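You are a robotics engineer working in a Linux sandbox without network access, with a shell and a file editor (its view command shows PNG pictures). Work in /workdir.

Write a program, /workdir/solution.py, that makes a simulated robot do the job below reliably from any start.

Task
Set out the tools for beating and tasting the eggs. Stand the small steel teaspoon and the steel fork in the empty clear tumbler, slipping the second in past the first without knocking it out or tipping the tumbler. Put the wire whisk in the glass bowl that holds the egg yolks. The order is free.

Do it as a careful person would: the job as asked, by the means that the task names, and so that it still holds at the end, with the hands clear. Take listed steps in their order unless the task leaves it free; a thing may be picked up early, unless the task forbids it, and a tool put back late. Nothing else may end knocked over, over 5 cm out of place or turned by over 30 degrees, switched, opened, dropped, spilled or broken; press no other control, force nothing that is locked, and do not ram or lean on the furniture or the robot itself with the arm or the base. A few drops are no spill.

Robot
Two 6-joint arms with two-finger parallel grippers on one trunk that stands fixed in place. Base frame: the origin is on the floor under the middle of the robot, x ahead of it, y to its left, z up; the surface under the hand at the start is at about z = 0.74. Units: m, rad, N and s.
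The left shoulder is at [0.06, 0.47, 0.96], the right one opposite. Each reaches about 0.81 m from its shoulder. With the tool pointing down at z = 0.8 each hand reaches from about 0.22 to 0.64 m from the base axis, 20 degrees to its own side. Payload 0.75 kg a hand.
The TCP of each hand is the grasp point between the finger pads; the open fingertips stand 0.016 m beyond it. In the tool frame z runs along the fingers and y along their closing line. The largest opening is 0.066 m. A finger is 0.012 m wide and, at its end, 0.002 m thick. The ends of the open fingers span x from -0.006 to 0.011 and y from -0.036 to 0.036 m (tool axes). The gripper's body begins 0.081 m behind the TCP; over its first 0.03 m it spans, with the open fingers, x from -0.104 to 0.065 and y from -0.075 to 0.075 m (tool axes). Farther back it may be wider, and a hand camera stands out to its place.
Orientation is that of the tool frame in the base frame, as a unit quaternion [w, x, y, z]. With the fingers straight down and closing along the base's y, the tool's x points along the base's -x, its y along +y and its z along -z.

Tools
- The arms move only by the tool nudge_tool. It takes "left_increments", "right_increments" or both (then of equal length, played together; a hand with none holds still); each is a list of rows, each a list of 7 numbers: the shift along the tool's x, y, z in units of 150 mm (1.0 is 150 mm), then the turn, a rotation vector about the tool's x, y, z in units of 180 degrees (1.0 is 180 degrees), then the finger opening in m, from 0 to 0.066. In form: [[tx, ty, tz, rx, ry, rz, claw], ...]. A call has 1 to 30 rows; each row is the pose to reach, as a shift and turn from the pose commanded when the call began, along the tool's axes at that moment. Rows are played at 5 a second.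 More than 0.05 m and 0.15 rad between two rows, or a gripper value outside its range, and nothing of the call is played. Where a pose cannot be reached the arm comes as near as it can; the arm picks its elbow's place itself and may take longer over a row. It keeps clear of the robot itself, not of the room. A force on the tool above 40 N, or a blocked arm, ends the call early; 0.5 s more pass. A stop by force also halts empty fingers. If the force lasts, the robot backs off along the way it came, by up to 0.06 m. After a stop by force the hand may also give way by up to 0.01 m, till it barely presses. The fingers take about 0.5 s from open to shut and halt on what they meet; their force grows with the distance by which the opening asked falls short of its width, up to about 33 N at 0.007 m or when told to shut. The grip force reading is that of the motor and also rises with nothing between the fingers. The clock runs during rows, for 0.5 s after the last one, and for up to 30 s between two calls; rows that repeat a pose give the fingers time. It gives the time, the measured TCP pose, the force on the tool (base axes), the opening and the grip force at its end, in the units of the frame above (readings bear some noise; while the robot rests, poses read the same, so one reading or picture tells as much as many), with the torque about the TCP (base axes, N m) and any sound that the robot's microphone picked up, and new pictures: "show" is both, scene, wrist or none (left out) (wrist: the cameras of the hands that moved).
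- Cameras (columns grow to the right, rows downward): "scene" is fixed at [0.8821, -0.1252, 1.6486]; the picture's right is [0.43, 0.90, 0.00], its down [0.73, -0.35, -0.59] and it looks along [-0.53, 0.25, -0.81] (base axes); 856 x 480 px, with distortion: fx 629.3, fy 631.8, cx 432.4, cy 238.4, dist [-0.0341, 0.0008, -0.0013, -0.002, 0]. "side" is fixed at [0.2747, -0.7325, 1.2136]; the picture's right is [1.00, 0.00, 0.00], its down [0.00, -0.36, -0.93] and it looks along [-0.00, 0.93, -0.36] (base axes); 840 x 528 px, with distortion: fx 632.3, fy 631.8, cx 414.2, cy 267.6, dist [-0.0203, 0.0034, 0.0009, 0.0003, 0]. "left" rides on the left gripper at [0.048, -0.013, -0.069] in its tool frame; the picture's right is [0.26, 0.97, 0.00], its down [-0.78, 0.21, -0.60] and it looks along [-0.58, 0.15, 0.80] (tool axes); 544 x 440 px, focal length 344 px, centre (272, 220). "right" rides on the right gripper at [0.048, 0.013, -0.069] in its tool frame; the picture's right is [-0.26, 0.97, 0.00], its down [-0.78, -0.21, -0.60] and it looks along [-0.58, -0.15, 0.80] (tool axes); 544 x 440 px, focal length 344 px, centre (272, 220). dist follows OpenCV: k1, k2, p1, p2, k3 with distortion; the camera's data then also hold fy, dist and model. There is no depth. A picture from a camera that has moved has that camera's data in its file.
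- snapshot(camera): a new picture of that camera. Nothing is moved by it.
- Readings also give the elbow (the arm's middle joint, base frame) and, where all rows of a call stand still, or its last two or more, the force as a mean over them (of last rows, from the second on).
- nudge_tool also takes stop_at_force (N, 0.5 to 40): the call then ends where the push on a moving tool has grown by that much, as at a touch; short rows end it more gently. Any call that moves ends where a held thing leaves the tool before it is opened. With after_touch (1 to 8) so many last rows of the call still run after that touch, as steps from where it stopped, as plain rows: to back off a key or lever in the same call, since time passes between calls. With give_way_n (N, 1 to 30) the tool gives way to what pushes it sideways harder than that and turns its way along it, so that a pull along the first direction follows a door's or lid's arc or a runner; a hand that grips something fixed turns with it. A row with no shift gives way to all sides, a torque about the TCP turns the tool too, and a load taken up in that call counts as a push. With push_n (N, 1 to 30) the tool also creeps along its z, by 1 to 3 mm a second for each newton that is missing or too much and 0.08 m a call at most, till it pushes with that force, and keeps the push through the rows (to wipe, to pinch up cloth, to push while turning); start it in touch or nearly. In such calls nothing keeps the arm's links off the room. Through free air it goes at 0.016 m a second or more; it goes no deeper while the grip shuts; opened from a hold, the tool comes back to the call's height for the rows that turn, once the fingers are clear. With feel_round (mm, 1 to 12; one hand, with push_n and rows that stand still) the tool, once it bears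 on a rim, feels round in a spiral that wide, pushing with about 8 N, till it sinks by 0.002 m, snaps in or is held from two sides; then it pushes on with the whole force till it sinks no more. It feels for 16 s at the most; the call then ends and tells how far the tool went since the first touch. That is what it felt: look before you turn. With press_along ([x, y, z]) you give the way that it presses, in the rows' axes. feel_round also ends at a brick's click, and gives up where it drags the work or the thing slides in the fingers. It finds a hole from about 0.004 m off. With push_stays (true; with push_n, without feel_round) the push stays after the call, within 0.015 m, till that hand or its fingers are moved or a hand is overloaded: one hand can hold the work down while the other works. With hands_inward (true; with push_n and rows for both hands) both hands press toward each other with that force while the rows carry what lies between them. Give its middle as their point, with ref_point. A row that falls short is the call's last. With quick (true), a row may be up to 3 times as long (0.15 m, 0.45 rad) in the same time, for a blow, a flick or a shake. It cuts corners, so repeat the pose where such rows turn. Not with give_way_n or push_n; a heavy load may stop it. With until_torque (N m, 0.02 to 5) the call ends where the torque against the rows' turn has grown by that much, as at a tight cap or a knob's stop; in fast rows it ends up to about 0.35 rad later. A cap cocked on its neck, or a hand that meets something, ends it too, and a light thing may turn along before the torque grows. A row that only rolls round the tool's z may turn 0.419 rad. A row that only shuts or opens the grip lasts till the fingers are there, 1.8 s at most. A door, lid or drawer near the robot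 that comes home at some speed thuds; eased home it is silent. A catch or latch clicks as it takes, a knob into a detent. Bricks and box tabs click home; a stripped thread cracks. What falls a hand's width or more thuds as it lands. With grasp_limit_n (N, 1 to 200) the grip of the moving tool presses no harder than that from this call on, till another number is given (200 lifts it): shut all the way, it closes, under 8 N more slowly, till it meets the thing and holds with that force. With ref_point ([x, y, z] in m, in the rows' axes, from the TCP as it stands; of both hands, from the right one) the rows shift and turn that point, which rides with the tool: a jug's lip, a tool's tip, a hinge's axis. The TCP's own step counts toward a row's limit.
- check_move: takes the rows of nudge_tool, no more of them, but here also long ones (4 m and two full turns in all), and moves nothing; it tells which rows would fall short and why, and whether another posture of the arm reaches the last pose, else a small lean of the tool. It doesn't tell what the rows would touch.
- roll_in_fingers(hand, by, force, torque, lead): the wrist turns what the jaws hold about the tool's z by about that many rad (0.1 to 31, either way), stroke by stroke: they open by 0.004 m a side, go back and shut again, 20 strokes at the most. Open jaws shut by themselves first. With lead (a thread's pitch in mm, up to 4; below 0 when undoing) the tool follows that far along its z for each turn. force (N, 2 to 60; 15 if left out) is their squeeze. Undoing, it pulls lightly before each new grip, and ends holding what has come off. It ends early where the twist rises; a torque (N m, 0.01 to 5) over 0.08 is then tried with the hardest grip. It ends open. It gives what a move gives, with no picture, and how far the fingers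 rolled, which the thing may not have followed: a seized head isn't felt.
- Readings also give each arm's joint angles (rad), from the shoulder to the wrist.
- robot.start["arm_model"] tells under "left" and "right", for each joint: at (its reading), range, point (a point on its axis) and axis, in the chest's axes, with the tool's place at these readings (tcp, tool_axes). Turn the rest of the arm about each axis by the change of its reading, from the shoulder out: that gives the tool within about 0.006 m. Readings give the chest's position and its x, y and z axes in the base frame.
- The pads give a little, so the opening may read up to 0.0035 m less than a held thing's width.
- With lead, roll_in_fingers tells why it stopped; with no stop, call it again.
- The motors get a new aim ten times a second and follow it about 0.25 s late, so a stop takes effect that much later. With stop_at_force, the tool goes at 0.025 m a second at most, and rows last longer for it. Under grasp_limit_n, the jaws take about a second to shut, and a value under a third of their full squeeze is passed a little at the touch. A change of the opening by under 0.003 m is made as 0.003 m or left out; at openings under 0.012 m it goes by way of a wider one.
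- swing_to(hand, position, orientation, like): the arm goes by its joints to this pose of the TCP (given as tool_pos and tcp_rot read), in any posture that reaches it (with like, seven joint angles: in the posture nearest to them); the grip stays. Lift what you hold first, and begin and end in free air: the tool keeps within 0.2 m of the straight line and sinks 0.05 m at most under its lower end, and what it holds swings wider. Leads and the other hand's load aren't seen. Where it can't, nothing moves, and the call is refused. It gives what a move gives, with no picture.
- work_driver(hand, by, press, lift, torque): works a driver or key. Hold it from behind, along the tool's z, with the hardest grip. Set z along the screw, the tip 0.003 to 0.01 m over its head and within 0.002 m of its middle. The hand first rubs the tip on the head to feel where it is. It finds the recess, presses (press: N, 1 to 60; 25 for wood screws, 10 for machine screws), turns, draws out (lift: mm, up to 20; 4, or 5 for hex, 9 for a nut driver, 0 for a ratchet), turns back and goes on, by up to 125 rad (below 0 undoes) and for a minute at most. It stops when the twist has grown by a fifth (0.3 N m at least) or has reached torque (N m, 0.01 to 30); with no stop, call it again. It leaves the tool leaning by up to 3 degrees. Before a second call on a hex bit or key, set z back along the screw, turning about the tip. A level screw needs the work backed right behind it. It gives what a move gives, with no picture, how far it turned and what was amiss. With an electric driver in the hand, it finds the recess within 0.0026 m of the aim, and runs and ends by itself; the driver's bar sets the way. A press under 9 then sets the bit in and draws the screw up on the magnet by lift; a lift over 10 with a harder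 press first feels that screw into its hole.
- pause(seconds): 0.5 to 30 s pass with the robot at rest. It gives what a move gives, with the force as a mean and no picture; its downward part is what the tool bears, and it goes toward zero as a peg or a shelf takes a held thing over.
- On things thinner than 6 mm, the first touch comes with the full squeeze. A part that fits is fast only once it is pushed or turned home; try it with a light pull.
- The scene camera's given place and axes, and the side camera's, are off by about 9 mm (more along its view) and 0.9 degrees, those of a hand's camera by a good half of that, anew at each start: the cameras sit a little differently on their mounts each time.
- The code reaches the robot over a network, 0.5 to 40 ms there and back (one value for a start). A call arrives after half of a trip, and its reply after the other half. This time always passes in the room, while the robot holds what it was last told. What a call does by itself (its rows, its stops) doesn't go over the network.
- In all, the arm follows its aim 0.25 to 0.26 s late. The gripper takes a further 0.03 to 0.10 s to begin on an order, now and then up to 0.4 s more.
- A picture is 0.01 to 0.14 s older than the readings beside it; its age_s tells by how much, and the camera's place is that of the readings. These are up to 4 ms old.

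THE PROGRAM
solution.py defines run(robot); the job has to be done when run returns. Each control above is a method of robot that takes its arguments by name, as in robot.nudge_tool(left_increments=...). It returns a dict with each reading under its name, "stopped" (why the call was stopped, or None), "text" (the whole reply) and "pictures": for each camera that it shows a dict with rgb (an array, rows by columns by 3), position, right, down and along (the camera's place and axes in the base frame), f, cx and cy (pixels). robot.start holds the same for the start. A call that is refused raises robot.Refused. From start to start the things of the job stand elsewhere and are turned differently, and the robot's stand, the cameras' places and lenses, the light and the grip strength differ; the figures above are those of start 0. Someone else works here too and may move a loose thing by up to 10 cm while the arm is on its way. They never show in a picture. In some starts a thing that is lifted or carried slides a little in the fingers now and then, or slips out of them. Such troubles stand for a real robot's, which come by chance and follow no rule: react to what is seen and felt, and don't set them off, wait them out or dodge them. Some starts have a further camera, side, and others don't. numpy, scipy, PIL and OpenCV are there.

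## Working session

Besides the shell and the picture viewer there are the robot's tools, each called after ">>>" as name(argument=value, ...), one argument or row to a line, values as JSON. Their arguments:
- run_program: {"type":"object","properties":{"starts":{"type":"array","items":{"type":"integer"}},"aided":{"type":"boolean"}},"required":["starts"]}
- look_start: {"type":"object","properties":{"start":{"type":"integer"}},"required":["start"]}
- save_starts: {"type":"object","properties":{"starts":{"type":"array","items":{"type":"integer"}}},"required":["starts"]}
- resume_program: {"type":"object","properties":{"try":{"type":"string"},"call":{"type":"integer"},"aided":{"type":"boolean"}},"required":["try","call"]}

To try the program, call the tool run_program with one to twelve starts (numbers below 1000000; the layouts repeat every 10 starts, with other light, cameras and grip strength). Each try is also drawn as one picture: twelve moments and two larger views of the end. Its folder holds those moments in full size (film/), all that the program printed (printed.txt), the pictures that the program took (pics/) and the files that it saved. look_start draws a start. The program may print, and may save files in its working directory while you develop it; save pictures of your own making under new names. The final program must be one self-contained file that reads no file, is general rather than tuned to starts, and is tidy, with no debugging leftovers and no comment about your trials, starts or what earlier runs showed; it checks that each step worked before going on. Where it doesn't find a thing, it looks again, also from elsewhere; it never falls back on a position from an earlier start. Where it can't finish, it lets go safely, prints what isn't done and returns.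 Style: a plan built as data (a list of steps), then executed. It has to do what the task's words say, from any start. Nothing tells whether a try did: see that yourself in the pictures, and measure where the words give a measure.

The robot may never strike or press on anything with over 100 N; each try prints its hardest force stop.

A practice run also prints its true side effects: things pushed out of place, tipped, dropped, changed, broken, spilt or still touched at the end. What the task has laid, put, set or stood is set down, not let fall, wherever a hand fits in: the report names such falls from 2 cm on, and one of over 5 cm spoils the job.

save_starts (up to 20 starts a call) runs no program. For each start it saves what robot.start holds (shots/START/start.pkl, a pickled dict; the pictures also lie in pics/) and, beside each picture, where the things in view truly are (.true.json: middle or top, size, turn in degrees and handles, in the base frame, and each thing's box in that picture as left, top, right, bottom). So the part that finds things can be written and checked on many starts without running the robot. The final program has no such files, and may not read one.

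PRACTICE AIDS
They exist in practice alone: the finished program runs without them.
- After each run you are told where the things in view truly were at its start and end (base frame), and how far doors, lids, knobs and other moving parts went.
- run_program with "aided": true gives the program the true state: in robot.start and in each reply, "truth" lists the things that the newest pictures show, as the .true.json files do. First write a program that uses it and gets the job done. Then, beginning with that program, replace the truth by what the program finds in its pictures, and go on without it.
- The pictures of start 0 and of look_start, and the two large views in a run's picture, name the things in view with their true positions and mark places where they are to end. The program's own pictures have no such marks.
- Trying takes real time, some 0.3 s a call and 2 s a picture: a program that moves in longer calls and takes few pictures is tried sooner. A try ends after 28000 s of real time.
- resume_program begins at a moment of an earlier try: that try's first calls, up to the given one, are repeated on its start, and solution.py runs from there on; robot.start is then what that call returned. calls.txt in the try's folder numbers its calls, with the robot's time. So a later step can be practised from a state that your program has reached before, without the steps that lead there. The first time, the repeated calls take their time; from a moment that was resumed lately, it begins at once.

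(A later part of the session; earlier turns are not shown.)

>>> run_program(
  starts=[100,101,102,103,104,105,106,107,108,109],
)

```text
start 100: the program ran to its end; ended at 285 s after 192 calls; force stops 0; side effects: none; picture: runs/028_start100/film.png
truly, at the start (base frame, m): teaspoon middle [0.325, 0.049, 0.747], turned 95.0 degrees; tumbler top [0.401, 0.081, 0.752], turned 4.0 degrees; fork middle [0.344, -0.087, 0.751], turned 12.0 degrees; whisk middle [0.36, -0.17, 0.767], turned 0.0 degrees; glass bowl middle [0.583, 0.321, 0.783], turned 0.0 degrees; tumbler middle [0.401, 0.081, 0.786], turned 4.0 degrees; piece of mozzarella middle [0.573, 0.009, 0.754], turned 114.0 degrees; burnt crumb middle [0.256, 0.32, 0.743], turned 95.0 degrees; basil leaf middle [0.604, -0.009, 0.752], turned 140.0 degrees; piece of mozzarella middle [0.62, -0.041, 0.754], turned 71.0 degrees; clean paper towel middle [0.378, 0.305, 0.74], its own corners [[0.264, 0.19, 0.74], [0.492, 0.19, 0.74], [0.492, 0.42, 0.74], [0.264, 0.42, 0.74]], 100% lying open; stained paper towel middle [0.358, 0.338, 0.741], its own corners [[0.233, 0.223, 0.74], [0.483, 0.225, 0.741], [0.482, 0.453, 0.74], [0.23, 0.451, 0.74]], 100% lying open; piece of mozzarella middle [0.594, 0.075, 0.754], turned 167.0 degrees; piece of mozzarella middle [0.634, 0.027, 0.754], turned 160.0 degrees; plain pizza base middle [0.64, -0.28, 0.75], turned 80.0 degrees
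truly, at the end (base frame, m): teaspoon middle [0.422, 0.1, 0.816], turned -83.0 degrees; tumbler top [0.401, 0.081, 0.752], turned 4.0 degrees; fork middle [0.432, 0.086, 0.83], turned -170.0 degrees; whisk middle [0.532, 0.322, 0.826], turned -1.0 degrees; glass bowl middle [0.583, 0.321, 0.783], turned 0.0 degrees; bacon rasher middle [0.318, 0.6, 0.765]; cast-iron skillet middle [0.36, 0.67, 0.783], turned 73.0 degrees; bacon rasher middle [0.33, 0.557, 0.764]; bacon rasher middle [0.347, 0.636, 0.765]; bacon rasher middle [0.361, 0.675, 0.764]; round wooden board middle [0.345, 0.608, 0.748], turned 20.0 degrees; bacon rasher middle [0.4, 0.575, 0.765]

start 101: the program ran to its end; ended at 306 s after 204 calls; force stops 0; side effects: none; picture: runs/028_start101/film.png
truly, at the start (base frame, m): teaspoon middle [0.4, -0.1, 0.747], turned 0.0 degrees; tumbler top [0.389, 0.024, 0.752], turned 137.0 degrees; fork middle [0.321, -0.182, 0.751], turned -177.0 degrees; whisk middle [0.396, -0.36, 0.767], turned -100.0 degrees; glass bowl middle [0.583, 0.221, 0.783], turned 0.0 degrees; tumbler middle [0.389, 0.024, 0.786], turned 137.0 degrees; clean paper towel middle [0.378, 0.205, 0.74], its own corners [[0.264, 0.09, 0.74], [0.492, 0.09, 0.74], [0.492, 0.32, 0.74], [0.264, 0.32, 0.74]], 100% lying open; stained paper towel middle [0.358, 0.238, 0.741], its own corners [[0.233, 0.123, 0.74], [0.483, 0.125, 0.741], [0.482, 0.353, 0.74], [0.23, 0.351, 0.74]], 100% lying open; egg yolk middle [0.557, 0.21, 0.749]; piece of mozzarella middle [0.594, -0.025, 0.754], turned 167.0 degrees; piece of mozzarella middle [0.573, -0.091, 0.754], turned 114.0 degrees; egg yolk middle [0.599, 0.222, 0.749]; basil leaf middle [0.604, -0.109, 0.752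], turned 140.0 degrees; piece of mozzarella middle [0.62, -0.141, 0.754], turned 71.0 degrees; piece of mozzarella middle [0.634, -0.073, 0.754], turned 160.0 degrees; piece of mozzarella middle [0.659, -0.009, 0.754], turned 3.0 degrees
truly, at the end (base frame, m): teaspoon middle [0.417, 0.033, 0.815], turned -112.0 degrees; tumbler top [0.389, 0.024, 0.752], turned 137.0 degrees; fork middle [0.42, 0.02, 0.83], turned 173.0 degrees; whisk middle [0.532, 0.222, 0.827], turned 0.0 degrees; glass bowl middle [0.583, 0.221, 0.783], turned 0.0 degrees; cast-iron skillet middle [0.36, 0.57, 0.783], turned 73.0 degrees; bacon rasher middle [0.318, 0.5, 0.765]; bacon rasher middle [0.347, 0.536, 0.765]; bacon rasher middle [0.361, 0.575, 0.764]; bacon rasher middle [0.33, 0.457, 0.764]; round wooden board middle [0.345, 0.508, 0.748], turned 20.0 degrees; bacon rasher middle [0.4, 0.475, 0.765]
teaspoon: the teaspoon is no longer there

start 102: the program ran to its end; ended at 1274 s after 714 calls; force stops 0; side effects: none; picture: runs/028_start102/film.png
truly, at the start (base frame, m): teaspoon middle [0.3, -0.101, 0.747], turned 103.0 degrees; tumbler top [0.342, 0.064, 0.752], turned -62.0 degrees; fork middle [0.356, -0.217, 0.751], turned 90.0 degrees; whisk middle [0.29, -0.331, 0.767], turned -86.0 degrees; glass bowl middle [0.583, 0.271, 0.783], turned 0.0 degrees; tumbler middle [0.342, 0.064, 0.786], turned -62.0 degrees; burnt crumb middle [0.256, 0.27, 0.743], turned 95.0 degrees; clean paper towel middle [0.378, 0.255, 0.74], its own corners [[0.264, 0.14, 0.74], [0.492, 0.14, 0.74], [0.492, 0.37, 0.74], [0.264, 0.37, 0.74]], 100% lying open; stained paper towel middle [0.358, 0.288, 0.741], its own corners [[0.233, 0.173, 0.74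], [0.483, 0.175, 0.741], [0.482, 0.403, 0.74], [0.23, 0.401, 0.74]], 100% lying open; piece of mozzarella middle [0.573, -0.041, 0.754], turned 114.0 degrees; piece of mozzarella middle [0.62, -0.091, 0.754], turned 71.0 degrees; basil leaf middle [0.604, -0.059, 0.752], turned 140.0 degrees; plain pizza base middle [0.64, -0.33, 0.75], turned 80.0 degrees; pizza pan middle [0.64, -0.33, 0.747], turned 0.0 degrees
truly, at the end (base frame, m): teaspoon middle [0.351, 0.073, 0.808], turned -127.0 degrees; tumbler top [0.342, 0.064, 0.752], turned -61.0 degrees; fork middle [0.303, 0.034, 0.751], turned -62.0 degrees; whisk middle [0.533, 0.272, 0.826], turned -1.0 degrees; glass bowl middle [0.584, 0.271, 0.783], turned 0.0 degrees; bacon rasher middle [0.318, 0.55, 0.765]; cast-iron skillet middle [0.36, 0.62, 0.783], turned 73.0 degrees; bacon rasher middle [0.347, 0.586, 0.765]; bacon rasher middle [0.361, 0.625, 0.764]; round wooden board middle [0.345, 0.558, 0.748], turned 20.0 degrees
truly, parts that move: dial turns from 0 (shut) to 355 (open) degrees: 0 at the start, 0 to 0 on the way, 0 at the end
teaspoon: the tumbler is no longer there
teaspoon: the way into the tumbler is not as expected
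fork: it is not clear what the tumbler holds
fork: the fork is not in the left hand
fork: the fork does not lie as expected
fork: the fork is not in the left hand
fork: the fork is not in the left hand
fork: the fork is no longer there
fork: the fork does not lie as expected
fork: the fork is not in the left hand
fork: the fork is not in the left hand
fork: the fork is not in the left hand
fork: the fork is not in the left hand
fork: the fork is not in the left hand
Not done: the fork was not seen in the tumbler.

start 103: the program ran to its end; ended at 344 s after 219 calls; force stops 0; side effects: none; picture: runs/028_start103/film.png
truly, at the start (base frame, m): teaspoon middle [0.32, -0.009, 0.747], turned -2.0 degrees; tumbler top [0.287, 0.132, 0.752], turned 169.0 degrees; fork middle [0.352, -0.078, 0.751], turned -15.0 degrees; whisk middle [0.345, -0.273, 0.767], turned 30.0 degrees; glass bowl middle [0.583, 0.321, 0.783], turned 0.0 degrees; tumbler middle [0.287, 0.132, 0.786], turned 169.0 degrees; clean paper towel middle [0.378, 0.305, 0.74], its own corners [[0.264, 0.19, 0.74], [0.492, 0.19, 0.74], [0.492, 0.42, 0.74], [0.264, 0.42, 0.74]], 100% lying open; burnt crumb middle [0.256, 0.32, 0.743], turned 95.0 degrees; stained paper towel middle [0.358, 0.338, 0.741], its own corners [[0.233, 0.223, 0.74], [0.483, 0.225, 0.741], [0.482, 0.453, 0.74], [0.23, 0.451, 0.74]], 100% lying open; egg yolk middle [0.557, 0.31, 0.749]; piece of mozzarella middle [0.594, 0.075, 0.754], turned 167.0 degrees; piece of mozzarella middle [0.573, 0.009, 0.754], turned 114.0 degrees; egg yolk middle [0.599, 0.322, 0.749]
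truly, at the end (base frame, m): teaspoon middle [0.265, 0.141, 0.812], turned -71.0 degrees; tumbler top [0.287, 0.132, 0.752], turned 169.0 degrees; fork middle [0.272, 0.119, 0.839], turned 28.0 degrees; whisk middle [0.531, 0.317, 0.826], turned 0.0 degrees; glass bowl middle [0.583, 0.321, 0.783], turned 0.0 degrees; bacon rasher middle [0.318, 0.6, 0.765]; cast-iron skillet middle [0.36, 0.67, 0.783], turned 73.0 degrees; bacon rasher middle [0.33, 0.557, 0.764]; bacon rasher middle [0.347, 0.636, 0.765]; bacon rasher middle [0.361, 0.675, 0.764]; round wooden board middle [0.345, 0.608, 0.748], turned 20.0 degrees; bacon rasher middle [0.4, 0.575, 0.765]
fork: it is not clear what the tumbler holds

start 104: the program ran to its end; ended at 426 s after 317 calls; force stops 0; side effects: none; picture: runs/028_start104/film.png
truly, at the start (base frame, m): teaspoon middle [0.295, -0.004, 0.747], turned -136.0 degrees; tumbler top [0.41, 0.031, 0.752], turned 86.0 degrees; fork middle [0.319, -0.126, 0.751], turned 13.0 degrees; whisk middle [0.32, -0.31, 0.766], turned -19.0 degrees; glass bowl middle [0.583, 0.271, 0.783], turned 0.0 degrees; tumbler middle [0.41, 0.031, 0.786], turned 86.0 degrees; clean paper towel middle [0.378, 0.255, 0.74], its own corners [[0.264, 0.14, 0.74], [0.492, 0.14, 0.74], [0.492, 0.37, 0.74], [0.264, 0.37, 0.74]], 100% lying open; stained paper towel middle [0.358, 0.288, 0.741], its own corners [[0.233, 0.173, 0.74], [0.483, 0.175, 0.741], [0.482, 0.403, 0.74], [0.23, 0.401, 0.74]], 100% lying open; egg yolk middle [0.557, 0.26, 0.749]; piece of mozzarella middle [0.594, 0.025, 0.754], turned 167.0 degrees; piece of mozzarella middle [0.573, -0.041, 0.754], turned 114.0 degrees; egg yolk middle [0.599, 0.272,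 0.749]; cling film middle [0.537, 0.461, 0.817], turned -7.0 degrees; basil leaf middle [0.604, -0.059, 0.752], turned 140.0 degrees; piece of mozzarella middle [0.659, 0.041, 0.754], turned 3.0 degrees; piece of mozzarella middle [0.634, -0.023, 0.754], turned 160.0 degrees
truly, at the end (base frame, m): teaspoon middle [0.424, 0.057, 0.816], turned -175.0 degrees; tumbler top [0.41, 0.031, 0.752], turned 86.0 degrees; fork middle [0.408, 0.062, 0.83], turned -86.0 degrees; whisk middle [0.532, 0.271, 0.826], turned -1.0 degrees; glass bowl middle [0.584, 0.271, 0.783], turned 0.0 degrees; bacon rasher middle [0.318, 0.55, 0.765]; cast-iron skillet middle [0.36, 0.62, 0.783], turned 73.0 degrees; bacon rasher middle [0.347, 0.586, 0.765]; bacon rasher middle [0.361, 0.625, 0.764]; bacon rasher middle [0.33, 0.507, 0.764]; round wooden board middle [0.345, 0.558, 0.748], turned 20.0 degrees; bacon rasher middle [0.4, 0.525, 0.765]
teaspoon: the teaspoon does not lie as expected

start 105: the program ran to its end; ended at 294 s after 198 calls; force stops 0; side effects: none; picture: runs/028_start105/film.png
truly, at the start (base frame, m): teaspoon middle [0.419, -0.021, 0.747], turned 111.0 degrees; tumbler top [0.319, 0.069, 0.752], turned 171.0 degrees; fork middle [0.353, -0.142, 0.751], turned -171.0 degrees; whisk middle [0.36, -0.22, 0.767], turned 0.0 degrees; glass bowl middle [0.583, 0.271, 0.783], turned 0.0 degrees; tumbler middle [0.319, 0.069, 0.786], turned 171.0 degrees; burnt crumb middle [0.256, 0.27, 0.743], turned 95.0 degrees; clean paper towel middle [0.378, 0.255, 0.74], its own corners [[0.264, 0.14, 0.74], [0.492, 0.14, 0.74], [0.492, 0.37, 0.74], [0.264, 0.37, 0.74]], 100% lying open; stained paper towel middle [0.358, 0.288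, 0.741], its own corners [[0.233, 0.173, 0.74], [0.483, 0.175, 0.741], [0.482, 0.403, 0.74], [0.23, 0.401, 0.74]], 100% lying open; piece of mozzarella middle [0.573, -0.041, 0.754], turned 114.0 degrees; basil leaf middle [0.604, -0.059, 0.752], turned 140.0 degrees; piece of mozzarella middle [0.62, -0.091, 0.754], turned 71.0 degrees
truly, at the end (base frame, m): teaspoon middle [0.331, 0.091, 0.813], turned -171.0 degrees; tumbler top [0.319, 0.069, 0.752], turned 171.0 degrees; fork middle [0.298, 0.093, 0.833], turned -58.0 degrees; whisk middle [0.54, 0.282, 0.827], turned 3.0 degrees; glass bowl middle [0.592, 0.277, 0.783], turned -7.0 degrees; cast-iron skillet middle [0.36, 0.62, 0.783], turned 73.0 degrees; bacon rasher middle [0.318, 0.55, 0.765]; bacon rasher middle [0.347, 0.586, 0.765]; bacon rasher middle [0.361, 0.625, 0.764]; bacon rasher middle [0.33, 0.507, 0.764]; round wooden board middle [0.345, 0.558, 0.748], turned 20.0 degrees; bacon rasher middle [0.4, 0.525, 0.765]

start 106: the program ran to its end; ended at 828 s after 542 calls; force stops 0; side effects: none; picture: runs/028_start106/film.png
truly, at the start (base frame, m): teaspoon middle [0.357, -0.058, 0.747], turned -160.0 degrees; tumbler top [0.366, 0.078, 0.752], turned -123.0 degrees; fork middle [0.39, -0.12, 0.751], turned 0.0 degrees; whisk middle [0.36, -0.22, 0.767], turned 0.0 degrees; glass bowl middle [0.583, 0.271, 0.783], turned 0.0 degrees; tumbler middle [0.366, 0.078, 0.786], turned -123.0 degrees; burnt crumb middle [0.256, 0.27, 0.743], turned 95.0 degrees; clean paper towel middle [0.378, 0.255, 0.74], its own corners [[0.264, 0.14, 0.74], [0.492, 0.14, 0.74], [0.492, 0.37, 0.74], [0.264, 0.37, 0.74]], 100% lying open; stained paper towel middle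 [0.358, 0.288, 0.741], its own corners [[0.233, 0.173, 0.74], [0.483, 0.175, 0.741], [0.482, 0.403, 0.74], [0.23, 0.401, 0.74]], 100% lying open
truly, at the end (base frame, m): teaspoon middle [0.358, 0.091, 0.808], turned -78.0 degrees; tumbler top [0.366, 0.079, 0.752], turned -122.0 degrees; fork middle [0.395, 0.093, 0.832], turned -166.0 degrees; whisk middle [0.55, 0.29, 0.827], turned -25.0 degrees; glass bowl middle [0.596, 0.267, 0.783], turned -4.0 degrees; bacon rasher middle [0.318, 0.55, 0.765]; cast-iron skillet middle [0.36, 0.62, 0.783], turned 73.0 degrees; bacon rasher middle [0.347, 0.586, 0.765]; bacon rasher middle [0.361, 0.625, 0.764]; bacon rasher middle [0.33, 0.507, 0.764]; round wooden board middle [0.345, 0.558, 0.748], turned 20.0 degrees; bacon rasher middle [0.4, 0.525, 0.765]
teaspoon: the right arm was stopped: stopped in row 4 (right hand): the held thing left the tool; the commanded pose is now the measured one
teaspoon: the teaspoon is not in the right hand
teaspoon: the teaspoon does not lie as expected
teaspoon: the right arm was stopped: stopped in row 6 (right hand): the held thing left the tool; the commanded pose is now the measured one
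teaspoon: the teaspoon is not in the right hand
fork: the fork is no longer there
whisk: the left arm was stopped: stopped in row 5 (left hand): the held thing left the tool; the commanded pose is now the measured one
teaspoon: it is not clear what the tumbler holds

start 107: the program ran to its end; ended at 549 s after 317 calls; force stops 0; side effects: none; picture: runs/028_start107/film.png
truly, at the start (base frame, m): teaspoon middle [0.407, -0.016, 0.747], turned -109.0 degrees; tumbler top [0.297, 0.044, 0.752], turned -36.0 degrees; fork middle [0.357, -0.136, 0.751], turned -12.0 degrees; whisk middle [0.36, -0.22, 0.767], turned 0.0 degrees; glass bowl middle [0.583, 0.271, 0.783], turned 0.0 degrees; tumbler middle [0.297, 0.044, 0.786], turned -36.0 degrees; clean paper towel middle [0.378, 0.255, 0.74], its own corners [[0.264, 0.14, 0.74], [0.492, 0.14, 0.74], [0.492, 0.37, 0.74], [0.264, 0.37, 0.74]], 100% lying open; stained paper towel middle [0.358, 0.288, 0.741], its own corners [[0.233, 0.173, 0.74], [0.483, 0.175, 0.741], [0.482, 0.403, 0.74], [0.23, 0.401, 0.74]], 100% lying open; egg yolk middle [0.557, 0.26, 0.749]; piece of mozzarella middle [0.594, 0.025, 0.754], turned 167.0 degrees; piece of mozzarella middle [0.573, -0.041, 0.754], turned 114.0 degrees; egg yolk middle [0.599, 0.272, 0.749]; piece of mozzarella middle [0.62, -0.091, 0.754], turned 71.0 degrees; basil leaf middle [0.604, -0.059, 0.752], turned 140.0 degrees; piece of mozzarella middle [0.634, -0.023, 0.754], turned 160.0 degrees; piece of mozzarella middle [0.659, 0.041, 0.754], turned 3.0 degrees
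truly, at the end (base frame, m): teaspoon middle [0.308, 0.064, 0.812], turned -169.0 degrees; tumbler top [0.297, 0.044, 0.752], turned -36.0 degrees; fork middle [0.268, 0.056, 0.831], turned -28.0 degrees; whisk middle [0.529, 0.268, 0.825], turned 1.0 degrees; glass bowl middle [0.583, 0.271, 0.783], turned 0.0 degrees; bacon rasher middle [0.318, 0.55, 0.765]; cast-iron skillet middle [0.36, 0.62, 0.783], turned 73.0 degrees; bacon rasher middle [0.347, 0.586, 0.765]; bacon rasher middle [0.361, 0.625, 0.764]; bacon rasher middle [0.33, 0.507, 0.764]; round wooden board middle [0.345, 0.558, 0.748], turned 20.0 degrees; bacon rasher middle [0.4, 0.525, 0.765]
teaspoon: the teaspoon is no longer there
teaspoon: the teaspoon sits badly in the fingers
fork: it is not clear what the tumbler holds
whisk: the left arm was stopped: stopped in row 5 (left hand): the held thing left the tool; the commanded pose is now the measured one
whisk: the whisk does not lie as expected
whisk: the whisk does not lie as expected
whisk: the whisk does not lie as expected

start 108: the program ran to its end; ended at 446 s after 301 calls; force stops 0; side effects: none; picture: runs/028_start108/film.png
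truly, at the start (base frame, m): teaspoon middle [0.396, -0.049, 0.747], turned 169.0 degrees; tumbler top [0.417, 0.053, 0.752], turned 165.0 degrees; fork middle [0.44, -0.12, 0.751], turned 0.0 degrees; whisk middle [0.477, -0.342, 0.767], turned 89.0 degrees; glass bowl middle [0.633, 0.271, 0.783], turned 0.0 degrees; tumbler middle [0.417, 0.053, 0.786], turned 165.0 degrees; burnt crumb middle [0.306, 0.27, 0.743], turned 95.0 degrees; clean paper towel middle [0.428, 0.255, 0.74], its own corners [[0.314, 0.14, 0.74], [0.542, 0.14, 0.74], [0.542, 0.37, 0.74], [0.314, 0.37, 0.74]], 100% lying open; stained paper towel middle [0.408, 0.288, 0.741], its own corners [[0.283, 0.173, 0.74], [0.533, 0.175, 0.741], [0.532, 0.403, 0.74], [0.28, 0.401, 0.74]], 100% lying open; plain pizza base middle [0.69, -0.33, 0.75], turned 80.0 degrees; pizza pan middle [0.69, -0.33, 0.747], turned 0.0 degrees; egg yolk middle [0.607, 0.26, 0.749]; piece of mozzarella middle [0.67, -0.091, 0.754], turned 71.0 degrees; piece of mozzarella middle [0.623, -0.041, 0.754], turned 114.0 degrees; piece of mozzarella middle [0.644, 0.025, 0.754], turned 167.0 degrees; basil leaf middle [0.654, -0.059, 0.752], turned 140.0 degrees
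truly, at the end (base frame, m): teaspoon middle [0.432, 0.072, 0.813], turned -179.0 degrees; tumbler top [0.417, 0.053, 0.752], turned 165.0 degrees; fork middle [0.393, 0.075, 0.832], turned -54.0 degrees; whisk middle [0.591, 0.268, 0.827], turned -10.0 degrees; glass bowl middle [0.643, 0.267, 0.783], turned 4.0 degrees; bacon rasher middle [0.368, 0.55, 0.765]; cast-iron skillet middle [0.41, 0.62, 0.783], turned 73.0 degrees; bacon rasher middle [0.397, 0.586, 0.765]; bacon rasher middle [0.38, 0.507, 0.764]; bacon rasher middle [0.411, 0.625, 0.764]; round wooden board middle [0.395, 0.558, 0.748], turned 20.0 degrees
whisk: the whisk does not lie as expected

start 109: the program ran to its end; ended at 526 s after 356 calls; force stops 0; side effects: none; picture: runs/028_start109/film.png
truly, at the start (base frame, m): teaspoon middle [0.277, 0.008, 0.747], turned 160.0 degrees; tumbler top [0.42, 0.05, 0.752], turned 0.0 degrees; fork middle [0.441, -0.133, 0.751], turned -88.0 degrees; whisk middle [0.306, -0.319, 0.767], turned -84.0 degrees; glass bowl middle [0.583, 0.271, 0.783], turned 0.0 degrees; tumbler middle [0.42, 0.05, 0.786], turned 0.0 degrees; clean paper towel middle [0.378, 0.255, 0.74], its own corners [[0.264, 0.14, 0.74], [0.492, 0.14, 0.74], [0.492, 0.37, 0.74], [0.264, 0.37, 0.74]], 100% lying open; stained paper towel middle [0.358, 0.288, 0.741], its own corners [[0.233, 0.173, 0.74], [0.483, 0.175, 0.741], [0.482, 0.403, 0.74], [0.23, 0.401, 0.74]], 100% lying open; piece of mozzarella middle [0.594, 0.025, 0.754], turned 167.0 degrees; piece of mozzarella middle [0.573, -0.041, 0.754], turned 114.0 degrees; egg yolk middle [0.557, 0.26, 0.749]; basil leaf middle [0.604, -0.059, 0.752], turned 140.0 degrees; piece of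 mozzarella middle [0.634, -0.023, 0.754], turned 160.0 degrees; egg yolk middle [0.599, 0.272, 0.749]; piece of mozzarella middle [0.659, 0.041, 0.754], turned 3.0 degrees; margherita pizza middle [0.64, -0.025, 0.75], turned 40.0 degrees
truly, at the end (base frame, m): teaspoon middle [0.443, 0.032, 0.815], turned 93.0 degrees; tumbler top [0.42, 0.05, 0.752], turned 0.0 degrees; fork middle [0.448, 0.037, 0.83], turned 157.0 degrees; whisk middle [0.536, 0.263, 0.827], turned -2.0 degrees; glass bowl middle [0.588, 0.27, 0.783], turned 0.0 degrees; bacon rasher middle [0.318, 0.55, 0.765]; cast-iron skillet middle [0.36, 0.62, 0.783], turned 73.0 degrees; bacon rasher middle [0.347, 0.586, 0.765]; bacon rasher middle [0.361, 0.625, 0.764]; bacon rasher middle [0.33, 0.507, 0.764]; round wooden board middle [0.345, 0.558, 0.748], turned 20.0 degrees; bacon rasher middle [0.4, 0.525, 0.765]
teaspoon: the teaspoon is no longer there
teaspoon: the teaspoon is not in the right hand
teaspoon: the right arm was stopped: stopped in row 6 (right hand): the held thing left the tool; the commanded pose is now the measured one
teaspoon: the right arm was stopped: stopped in row 2 (right hand): the held thing left the tool; the commanded pose is now the measured one
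```

```bash
cd /workdir && ls runs | tail -12 && ls runs/028_start102 && cat runs/028_start102/printed.txt && wc -l runs/028_start102/calls.txt && ls runs/028_start102/film runs/028_start102/pics | head -150
```

```text
027_start68
027_start69
028_start100
028_start101
028_start102
028_start103
028_start104
028_start105
028_start106
028_start107
028_start108
028_start109
calls.txt
film
film.png
pics
printed.txt
solution.py
teaspoon: the tumbler is no longer there
teaspoon: the way into the tumbler is not as expected
fork: it is not clear what the tumbler holds
fork: the fork is not in the left hand
fork: the fork does not lie as expected
fork: the fork is not in the left hand
fork: the fork is not in the left hand
fork: the fork is no longer there
fork: the fork does not lie as expected
fork: the fork is not in the left hand
fork: the fork is not in the left hand
fork: the fork is not in the left hand
fork: the fork is not in the left hand
fork: the fork is not in the left hand
Not done: the fork was not seen in the tumbler.
714 runs/028_start102/calls.txt
runs/028_start102/film:
00_0s.png
01_56s.png
02_126s.png
03_190s.png
04_275s.png
05_414s.png
06_550s.png
07_643s.png
08_752s.png
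09_865s.png
10_1120s.png
11_1274s.png

runs/028_start102/pics:
000_left.json
000_left.png
000_right.json
000_right.png
000_scene.json
000_scene.png
000_side.json
000_side.png
007_scene.json
007_scene.png
010_left.json
010_left.png
013_left.json
013_left.png
015_left.json
015_left.png
022_right.json
022_right.png
028_right.json
028_right.png
033_right.json
033_right.png
043_right.json
043_right.png
068_right.json
068_right.png
071_right.json
071_right.png
078_right.json
078_right.png
082_right.json
082_right.png
093_right.json
093_right.png
098_right.json
098_right.png
100_right.json
100_right.png
101_scene.json
101_scene.png
122_scene.json
122_scene.png
127_right.json
127_right.png
131_scene.json
131_scene.png
136_right.json
136_right.png
139_right.json
139_right.png
145_right.json
145_right.png
148_right.json
148_right.png
159_right.json
159_right.png
164_right.json
164_right.png
166_right.json
166_right.png
167_scene.json
167_scene.png
168_right.json
168_right.png
171_right.json
171_right.png
180_right.json
180_right.png
184_scene.json
184_scene.png
187_right.json
187_right.png
190_right.json
190_right.png
195_right.json
195_right.png
199_right.json
199_right.png
210_right.json
210_right.png
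215_right.json
215_right.png
218_right.json
218_right.png
221_right.json
221_right.png
224_right.json
224_right.png
233_right.json
233_right.png
235_scene.json
235_scene.png
237_left.json
237_left.png
239_left.json
239_left.png
243_right.json
243_right.png
245_right.json
245_right.png
247_right.json
247_right.png
250_right.json
250_right.png
253_left.json
253_left.png
260_left.json
260_left.png
264_left.json
264_left.png
274_left.json
274_left.png
281_scene.json
281_scene.png
284_right.json
284_right.png
287_right.json
287_right.png
290_right.json
290_right.png
292_right.json
292_right.png
294_right.json
294_right.png
299_left.json
299_left.png
301_scene.json
301_scene.png
303_left.json
303_left.png
309_left.json
309_left.png
313_left.json
313_left.png
324_left.json
```

View /workdir/runs/028_start102/film.png

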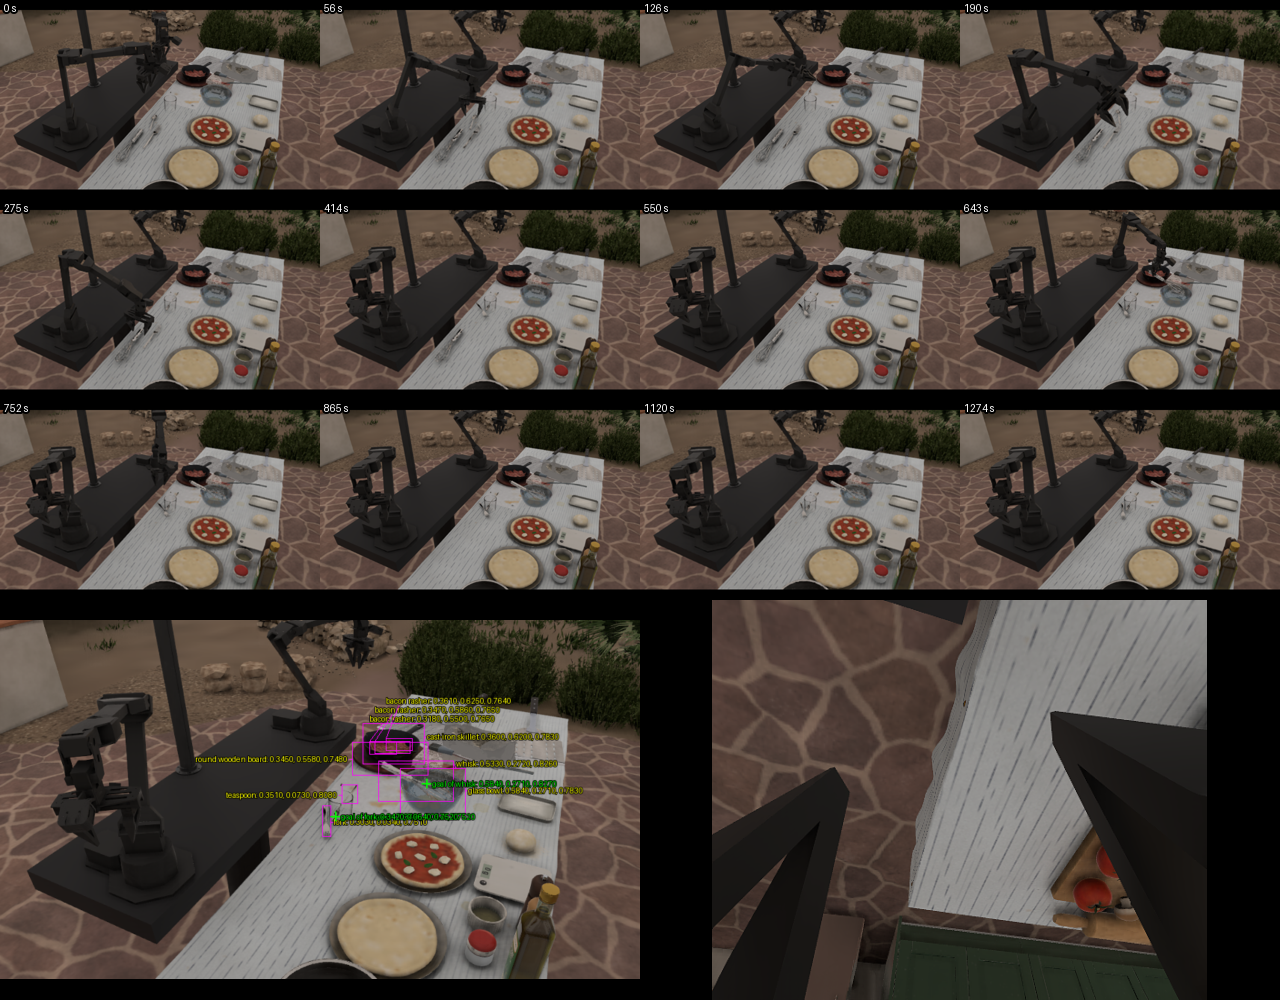

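```bash
cd /workdir && cat src/50_job.py
```

```text
# ---------------------------------------------------------------- doing it

PARKING = np.array([0.16, 0.62, 1.08])
CROSSWISE = turn(2, np.pi / 2)
# Places that cover the table between them, in the order in which they are looked at.
LOOKOUTS = [Pose(np.array([x, y, TABLE]), CROSSWISE) for x, y in [
    (0.36, -0.04), (0.35, -0.26), (0.36, 0.12), (0.30, -0.42), (0.46, -0.16),
    (0.29, -0.10), (0.46, -0.38), (0.50, 0.26), (0.32, 0.30), (0.54, 0.04)]]
# The match that leaves no doubt, and the one that will do in a look aimed at the thing.
SURE = {TEASPOON: 0.88, FORK: 0.88, WHISK: 0.76, TUMBLER: 0.85, BOWL: 0.7}
LIKELY = {TEASPOON: 0.76, FORK: 0.78, WHISK: 0.65, TUMBLER: 0.8, BOWL: 0.57}
SEEN_LEANING = {TEASPOON: 0.58, FORK: 0.66, WHISK: 0.63}


class Job:
    def __init__(self, robot):
        self.robot = robot
        self.arms = [Arm(robot, name) for name in ("right", "left")]
        self.table = Table(self.arms)
        self.load = self.entry = self.rim = None
        self.regrasps, self.refuted = Counter(), []
        self.sought, self.missing = set(UTENSILS + VESSELS), set()

    def done(self, thing):
        return thing in self.table.placed and thing not in self.sought | self.missing

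    def loose(self):
        return [thing for thing in UTENSILS if not self.done(thing)]

    # -------- getting about

    def travel(self, arm, goal):
        arm.play(self.table.route(arm, goal, self.load))

    def parked(self, arm):
        return apart(arm.aim.p, PARKING * [1, arm.side, 1]) < 0.05

    def park(self, arm):
        if not self.parked(arm):
            self.travel(arm, Pose(PARKING * [1, arm.side, 1], fingers_down(arm.side * rad(60))))

    def take_turn(self, arm, goal):
        """Move the other arm out of the way, then this one to the goal with its hand open."""
        for other in self.arms:
            if other is not arm:
                self.park(other)
        arm.claw = OPEN
        self.travel(arm, goal)

    # -------- finding things

    def found(self, thing):
        self.sought.discard(thing)
        self.missing.discard(thing)

    def look_into(self, view, vessel, rim):
        """Strike off the utensils that a hand's picture shows in the vessel."""
        table = self.table
        for thing in table.inside(vessel):
            score, pose = find_leaning(view, thing, vessel, rim, bearing(table.poses[thing].R[:, 0]))
            if score >= SEEN_LEANING[thing]:
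                table.poses[thing] = pose + (table.poses[vessel].p - rim)
                self.found(thing)
                view.hide(thing, pose, 0.003)

    def lying_in(self, view, area):
        for thing in self.table.placed:
            view.hide(thing, self.table.poses[thing], 0.025)
        return identify(view, self.loose(), area) if self.loose() else {}

    def study(self, view, target=None):
        """What a picture shows, as {thing: (score, pose)}; a vessel's contents count only where it is the target."""
        seen = {}
        for vessel in VESSELS:
            rim, score = find_vessel(view, vessel, WORKTOP)
            if score > 0.55:
                seen[vessel] = score, Pose(rim, CROSSWISE)
                if target and apart(target.p, rim) < 0.15:
                    self.look_into(view, vessel, rim)
        return seen | self.lying_in(view, WORKTOP)

    def from_afar(self):
        """The fixed camera's view, and what it shows, each thing at its proper height."""
        view = View(self.robot.snapshot(camera="scene")["pictures"]["scene"], self.table.offset)
        return view, {thing: (score, Pose(view.at_height(pose.p, TABLE + thing.height), pose.R))
                      for thing, (score, pose) in self.study(view).items()}

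    def adopt(self, afar):
        """Map what the fixed camera shows beyond doubt, or where it is known to be.

        It takes a nearer look to make out the whisk's wires or what stands in a vessel,
        and to believe in a place where a hand has looked in vain.
        """
        table = self.table
        for thing, (score, pose) in afar.items():
            unproven = [WHISK, *table.placed] + [sought for sought, place in self.refuted if pose.near(place, 0.03)]
            if thing not in unproven and (score >= SURE[thing] or table.agrees(thing, pose)):
                table.note(thing, pose)
                table.mapped.add(thing)
                self.found(thing)

    def look_at(self, target):
        """Study the place with the hand that gets at it best; each find is placed by the nearest mapped thing."""
        table = self.table
        options = [(*table.vantage(arm, target), arm) for arm in self.arms]
        merit, vantage, arm = max(options, key=lambda option: option[0] - 0.2 * self.parked(option[2]))
        if merit < 0:
            return {}
        self.take_turn(arm, vantage)
        seen = self.study(arm.look(), target)
        marks = [(pose.p, table.poses[thing].p - pose.p) for thing, (score, pose) in seen.items()
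                 if thing in table.mapped and table.agrees(thing, pose, 0.08) and score > FAIR]
        for thing, (score, pose) in seen.items():
            error = min([(0.2, np.zeros(3))] + [(apart(mark, pose.p), error) for mark, error in marks],
                        key=lambda pair: pair[0])[1]
            seen[thing] = score, pose + error
        return seen

    def search(self, hints):
        """Look with the hands at the hints, then at doubtful finds, then all over, till nothing is sought."""
        queue = [(2, *hint) for hint in hints] + [(0, None, lookout) for lookout in LOOKOUTS]
        tried, doubtful = [], []
        while queue and self.sought and len(tried) < 20:
            _, wanted, target = queue.pop(np.argmax([urgency for urgency, _, _ in queue]))
            if wanted and (wanted not in self.sought or any(
                    thing is wanted and apart(place, target.p) < 0.03 for thing, place in tried)):
                continue
            tried.append((wanted, target.p))
            for thing, (score, pose) in self.look_at(target).items():
                aimed_at = thing is wanted and apart(pose.p, target.p) < 0.08
                if score < (LIKELY if aimed_at else SURE)[thing]:
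                    queue.append((score - LIKELY[thing] + 0.03, thing, pose))
                    doubtful.append((thing, score, pose))
                elif thing in self.sought:
                    if thing in self.table.placed or not self.table.agrees(thing, pose):
                        self.table.note(thing, pose)
                        self.table.mapped.discard(thing)
                    self.found(thing)
        self.settle_for(doubtful)
        self.missing |= self.sought
        self.sought = set()

    def settle_for(self, doubtful):
        """A utensil that is partly hidden never matches well; three looks that agree will do for it."""
        for thing in self.sought & set(UTENSILS) - set(self.table.placed):
            poses = [pose for seen, score, pose in doubtful if seen is thing and score > FAIR]
            votes = [sum(pose.near(other, 0.025) for other in poses) for pose in poses]
            if max(votes, default=0) >= 3:
                self.table.note(thing, poses[np.argmax(votes)])
                self.found(thing)

    def survey(self):
        """Bring the map up to date, from afar where that will do."""
        for arm in self.arms:
            self.park(arm)
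        view, afar = self.from_afar()
        self.table.note_bare_parts(view)
        self.table.mapped &= {WHISK}
        self.adopt(afar)
        self.search([(thing, pose) for thing, (_, pose) in afar.items()] + list(self.table.poses.items()))
        self.adopt(afar)

    # -------- steps

    def follow(self, arm, thing, pose):
        score, pose = refit(arm.look(), thing, pose)
        if score < FAIR:
            raise Trouble(f"the {thing.name} is no longer there")
        return pose

    def check_load(self):
        if not self.load.holds():
            raise Trouble(f"the {self.load.thing.name} is not in the {self.load.arm.name} hand")

    def let_go(self):
        self.check_load()
        self.load.arm.set_fingers(self.load.opening)
        self.load = None

    def grasp(self, grip):
        """Take hold of the utensil on the table, looking at it again at each height."""
        arm, thing, table = grip.arm, grip.thing, self.table
        self.take_turn(arm, grip.above(table.poses[thing], *APPROACH[0]))
        score, pose = self.lying_in(arm.look(), around(table.poses[thing].p, 0.17)).get(thing, (0, None))
        if score < FAIR:
            self.refuted.append((thing, table.poses[thing]))
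            raise Trouble(f"the {thing.name} is no longer there")
        table.align(thing, pose)
        if table.grip_merit(grip, table.poses[thing]) < -0.1 - table.whim:
            raise Trouble(f"the {thing.name} does not lie as expected")
        if apart(arm.aim.p, grip.above(pose, *APPROACH[0]).p) > 0.03:
            self.travel(arm, grip.above(table.poses[thing], *APPROACH[0]))
        if table.merit(arm, grip.above(pose, *APPROACH[1]), OPEN, [thing]) < 0.8:
            arm.set_fingers(grip.opening)
        for stage in APPROACH[1:]:
            arm.come_down(grip.above(pose, *stage))
            pose = self.follow(arm, thing, pose)
            arm.claw = grip.opening
        goal = grip.above(pose, *APPROACH[-1])
        for _ in range(3):
            if apart(arm.pose.p, goal.p) > 0.003:
                arm.steer(goal + UP * (arm.pose.p[2] - goal.p[2]))
        arm.touch_down(TABLE + grip.tool().p[2], 0.016)
        pose = self.follow(arm, thing, pose)
        if abs((pose.inverse() @ arm.pose).place(UP[None] * FINGERTIP)[0, 1]) > 0.009:
            raise Trouble(f"the {thing.name} is not between the fingers")
        self.load = grip.held_at(pose)
        arm.set_fingers(0.0, grip.sink)
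        self.check_load()

    def check_seat(self):
        """A handle that is held askew, by its faces or by its broad end would swivel on the way."""
        arm, thing = self.load.arm, self.load.thing
        if not thing.seat[0] < arm.opening < thing.seat[1] and self.regrasps[thing] < 3:
            self.regrasps[thing] += 1
            self.let_go()
            raise Trouble(f"the {thing.name} sits badly in the fingers")

    def lift(self):
        self.load.arm.lift(0.07)
        self.check_load()

    def set_down(self, pose):
        grip, arm = self.load, self.load.arm
        tool = pose @ grip.tool()
        self.travel(arm, arm.raised(tool, 0.06))
        self.check_load()
        self.table.note(grip.thing, pose)
        self.table.mapped.add(grip.thing)
        arm.come_down(tool + UP * 0.018)
        arm.touch_down(tool.p[2], 0.035)
        self.let_go()
        arm.lift(0.08)

    def sight(self, grip, vessel):
        """Settle the way in, seeing the vessel from where the hand will work so that the arm's errors cancel."""
        arm, table = grip.arm, self.table
        expected, self.entry = table.best_entry(grip, vessel)
        goal = backed_off(arm, (self.entry.rest + table.poses[vessel].p) @ grip.shut().tool(), vessel)
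        self.take_turn(arm, arm.raised(goal, 0.04))
        arm.steer(goal)
        view = arm.look()
        self.rim, score = find_vessel(view, vessel, around(table.poses[vessel].p, 0.08))
        if score < FAIR or (vessel is BOWL and not shows_yolks(view, self.rim)):
            raise Trouble(f"the {vessel.name} is no longer there")
        table.align(vessel, Pose(self.rim, CROSSWISE))
        self.look_into(view, vessel, self.rim)
        if table.entry_merit(grip, vessel, self.entry) < min(expected - 0.2, 0.3):
            raise Trouble(f"the way into the {vessel.name} is not as expected")

    def tool_at(self, depth):
        return (self.entry.at(depth) + self.rim) @ self.load.tool()

    def check_vessel(self, vessel, views, least):
        """The vessel's rim, made sure of again while the hand holds something over it."""
        if near := vessel is TUMBLER and rim_past_fingers(views, self.rim):
            rim, score = near
            moved = score < least
        else:
            rim, (score, pose) = self.rim, self.from_afar()[1].get(vessel, (0, None))
            moved = vessel in self.table.mapped and score >= SURE[vessel] and not self.table.agrees(vessel, pose, 0.025)
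        if moved:
            raise Trouble(f"the {vessel.name} is no longer there")
        return rim

    def bring(self, vessel):
        """Carry the utensil over the vessel's mouth and line it up as it now sits in the fingers."""
        arm, thing, table = self.load.arm, self.load.thing, self.table
        table.placed[thing], table.poses[thing] = vessel, self.entry.rest + table.poses[vessel].p
        self.travel(arm, arm.raised(self.tool_at(0), 0.045))
        views = [arm.look()]
        arm.steer(self.tool_at(0))
        views.append(arm.look())
        self.check_load()
        self.rim = self.check_vessel(vessel, views, 0.6)
        self.load = self.load.held_at(find_held(views, thing, arm.pose @ self.load.tool().inverse()))
        if table.entry_merit(self.load, vessel, self.entry) < -0.5:
            raise Trouble(f"the {thing.name} sits badly in the fingers")
        for _ in range(2):
            if apart(arm.pose.p, self.tool_at(0).p) > 0.004 or arm.pose.angle_to(self.tool_at(0)) > rad(4):
                arm.steer(self.tool_at(0))

    def lower(self, vessel):
        """Ease the utensil down to the vessel's floor; if that fails, draw it straight out again."""
        arm, thing = self.load.arm, self.load.thing
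        try:
            before, free_lag = arm.look(), 0.011
            for depth in (0.2, 0.4, 0.6, 0.75, 0.9, 1):
                arm.steer(self.tool_at(depth), 0.008)
                self.check_load()
                if arm.lag() > free_lag + 0.005:
                    arm.stop_pressing()
                    break
                free_lag = max(arm.lag(), 0.006)
                if depth == 0.4:
                    self.check_vessel(vessel, [before, arm.look()], 0.45)
            if arm.pose.p[2] > self.tool_at(1).p[2] + 0.02:
                raise Trouble(f"something holds the {thing.name} up")
        except Trouble:
            arm.line(arm.aim + UP * (self.tool_at(0).p[2] + 0.03 - arm.aim.p[2]), 0.012)
            raise

    def release(self, vessel):
        """Let go, back off and see that the vessel holds all that it should."""
        arm, table = self.load.arm, self.table
        self.let_go()
        self.sought |= set(table.inside(vessel))
        arm.steer(backed_off(arm, arm.pose, vessel))
        arm.set_fingers(OPEN)
        view = arm.look()
        rim, score = find_vessel(view, vessel, around(self.rim, 0.04))
        if score > 0.55:
            self.look_into(view, vessel, rim)
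        if self.sought:
            raise Trouble(f"it is not clear what the {vessel.name} holds")

    # -------- planning and mending

    def plan(self, thing, vessel):
        """The steps that bring the utensil into the vessel, by way of a handier spot if need be."""
        table = self.table
        if self.missing & {thing, vessel}:
            raise Trouble(f"the {thing.name} or the {vessel.name} is nowhere to be seen")
        steps = []
        merit, grip = table.direct(thing, vessel, table.poses[thing])
        if merit < 0.45:
            better, carrying, spot = table.stopover(thing, vessel, table.carrying_grips(thing))
            if better > merit + 0.12 or merit < 0.1:
                steps = [(self.grasp, carrying), (self.lift,), (self.set_down, spot)]
                merit, grip = table.direct(thing, vessel, spot)
                merit = min(merit, better)
        if merit < 0.1 - table.whim:
            raise Trouble(f"no hand gets at the {thing.name}")
        return steps + [(self.sight, grip, vessel), (self.grasp, grip), (self.check_seat,), (self.lift,),
                        (self.bring, vessel), (self.lower, vessel), (self.release, vessel)]

    def note_loss(self):
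        """What has slipped out of the hand lies about there, unless it was over its vessel."""
        grip, self.load = self.load, None
        pose = grip.arm.pose @ grip.tool().inverse()
        if apart(pose.p, self.table.poses[dict(GOALS)[grip.thing]].p) > 0.12:
            self.table.note(grip.thing, lying(np.r_[pose.p, bearing(pose.R[:, 0])]))
        self.table.mapped.discard(grip.thing)
        grip.arm.set_fingers(grip.opening)

    def free_hands(self):
        """Lift both hands off the table, and lay down what one of them still holds."""
        if self.load and not self.load.holds():
            self.note_loss()
        for arm in self.arms:
            if arm.pose.p[2] < TABLE + 0.06:
                arm.lift(0.09)
            if arm.adrift:
                arm.fix_aim()
        if self.load:
            thing = self.load.thing
            self.adopt(self.from_afar()[1])
            self.set_down(self.table.stopover(thing, dict(GOALS)[thing], [(1.0, self.load)])[2])

    def attempt(self, thing, vessel):
        self.free_hands()
        self.sought |= self.missing & {thing, vessel}
        self.survey()
        if not self.done(thing):
            for step, *arguments in self.plan(thing, vessel):
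                step(*arguments)

    def finish(self):
        for _ in range(3):
            with suppress(Trouble, self.robot.Refused):
                self.free_hands()
                for arm in self.arms:
                    self.park(arm)
                return


GOALS = [(TEASPOON, TUMBLER), (FORK, TUMBLER), (WHISK, BOWL)]
ATTEMPTS = 12


def run(robot):
    job, failures = Job(robot), Counter()
    while todo := [goal for goal in GOALS if not job.done(goal[0]) and failures[goal] < ATTEMPTS]:
        goal = min(todo, key=lambda goal: failures[goal] // 5)
        job.table.whim = min(0.1 * failures[goal], 0.4)
        try:
            job.attempt(*goal)
        except (Trouble, robot.Refused) as trouble:
            print(f"{goal[0].name}: {trouble}")
            failures[goal] += 1
            job.sought |= set(goal)
    job.finish()
    for thing, vessel in GOALS:
        if not job.done(thing):
            print(f"Not done: the {thing.name} was not seen in the {vessel.name}.")
```

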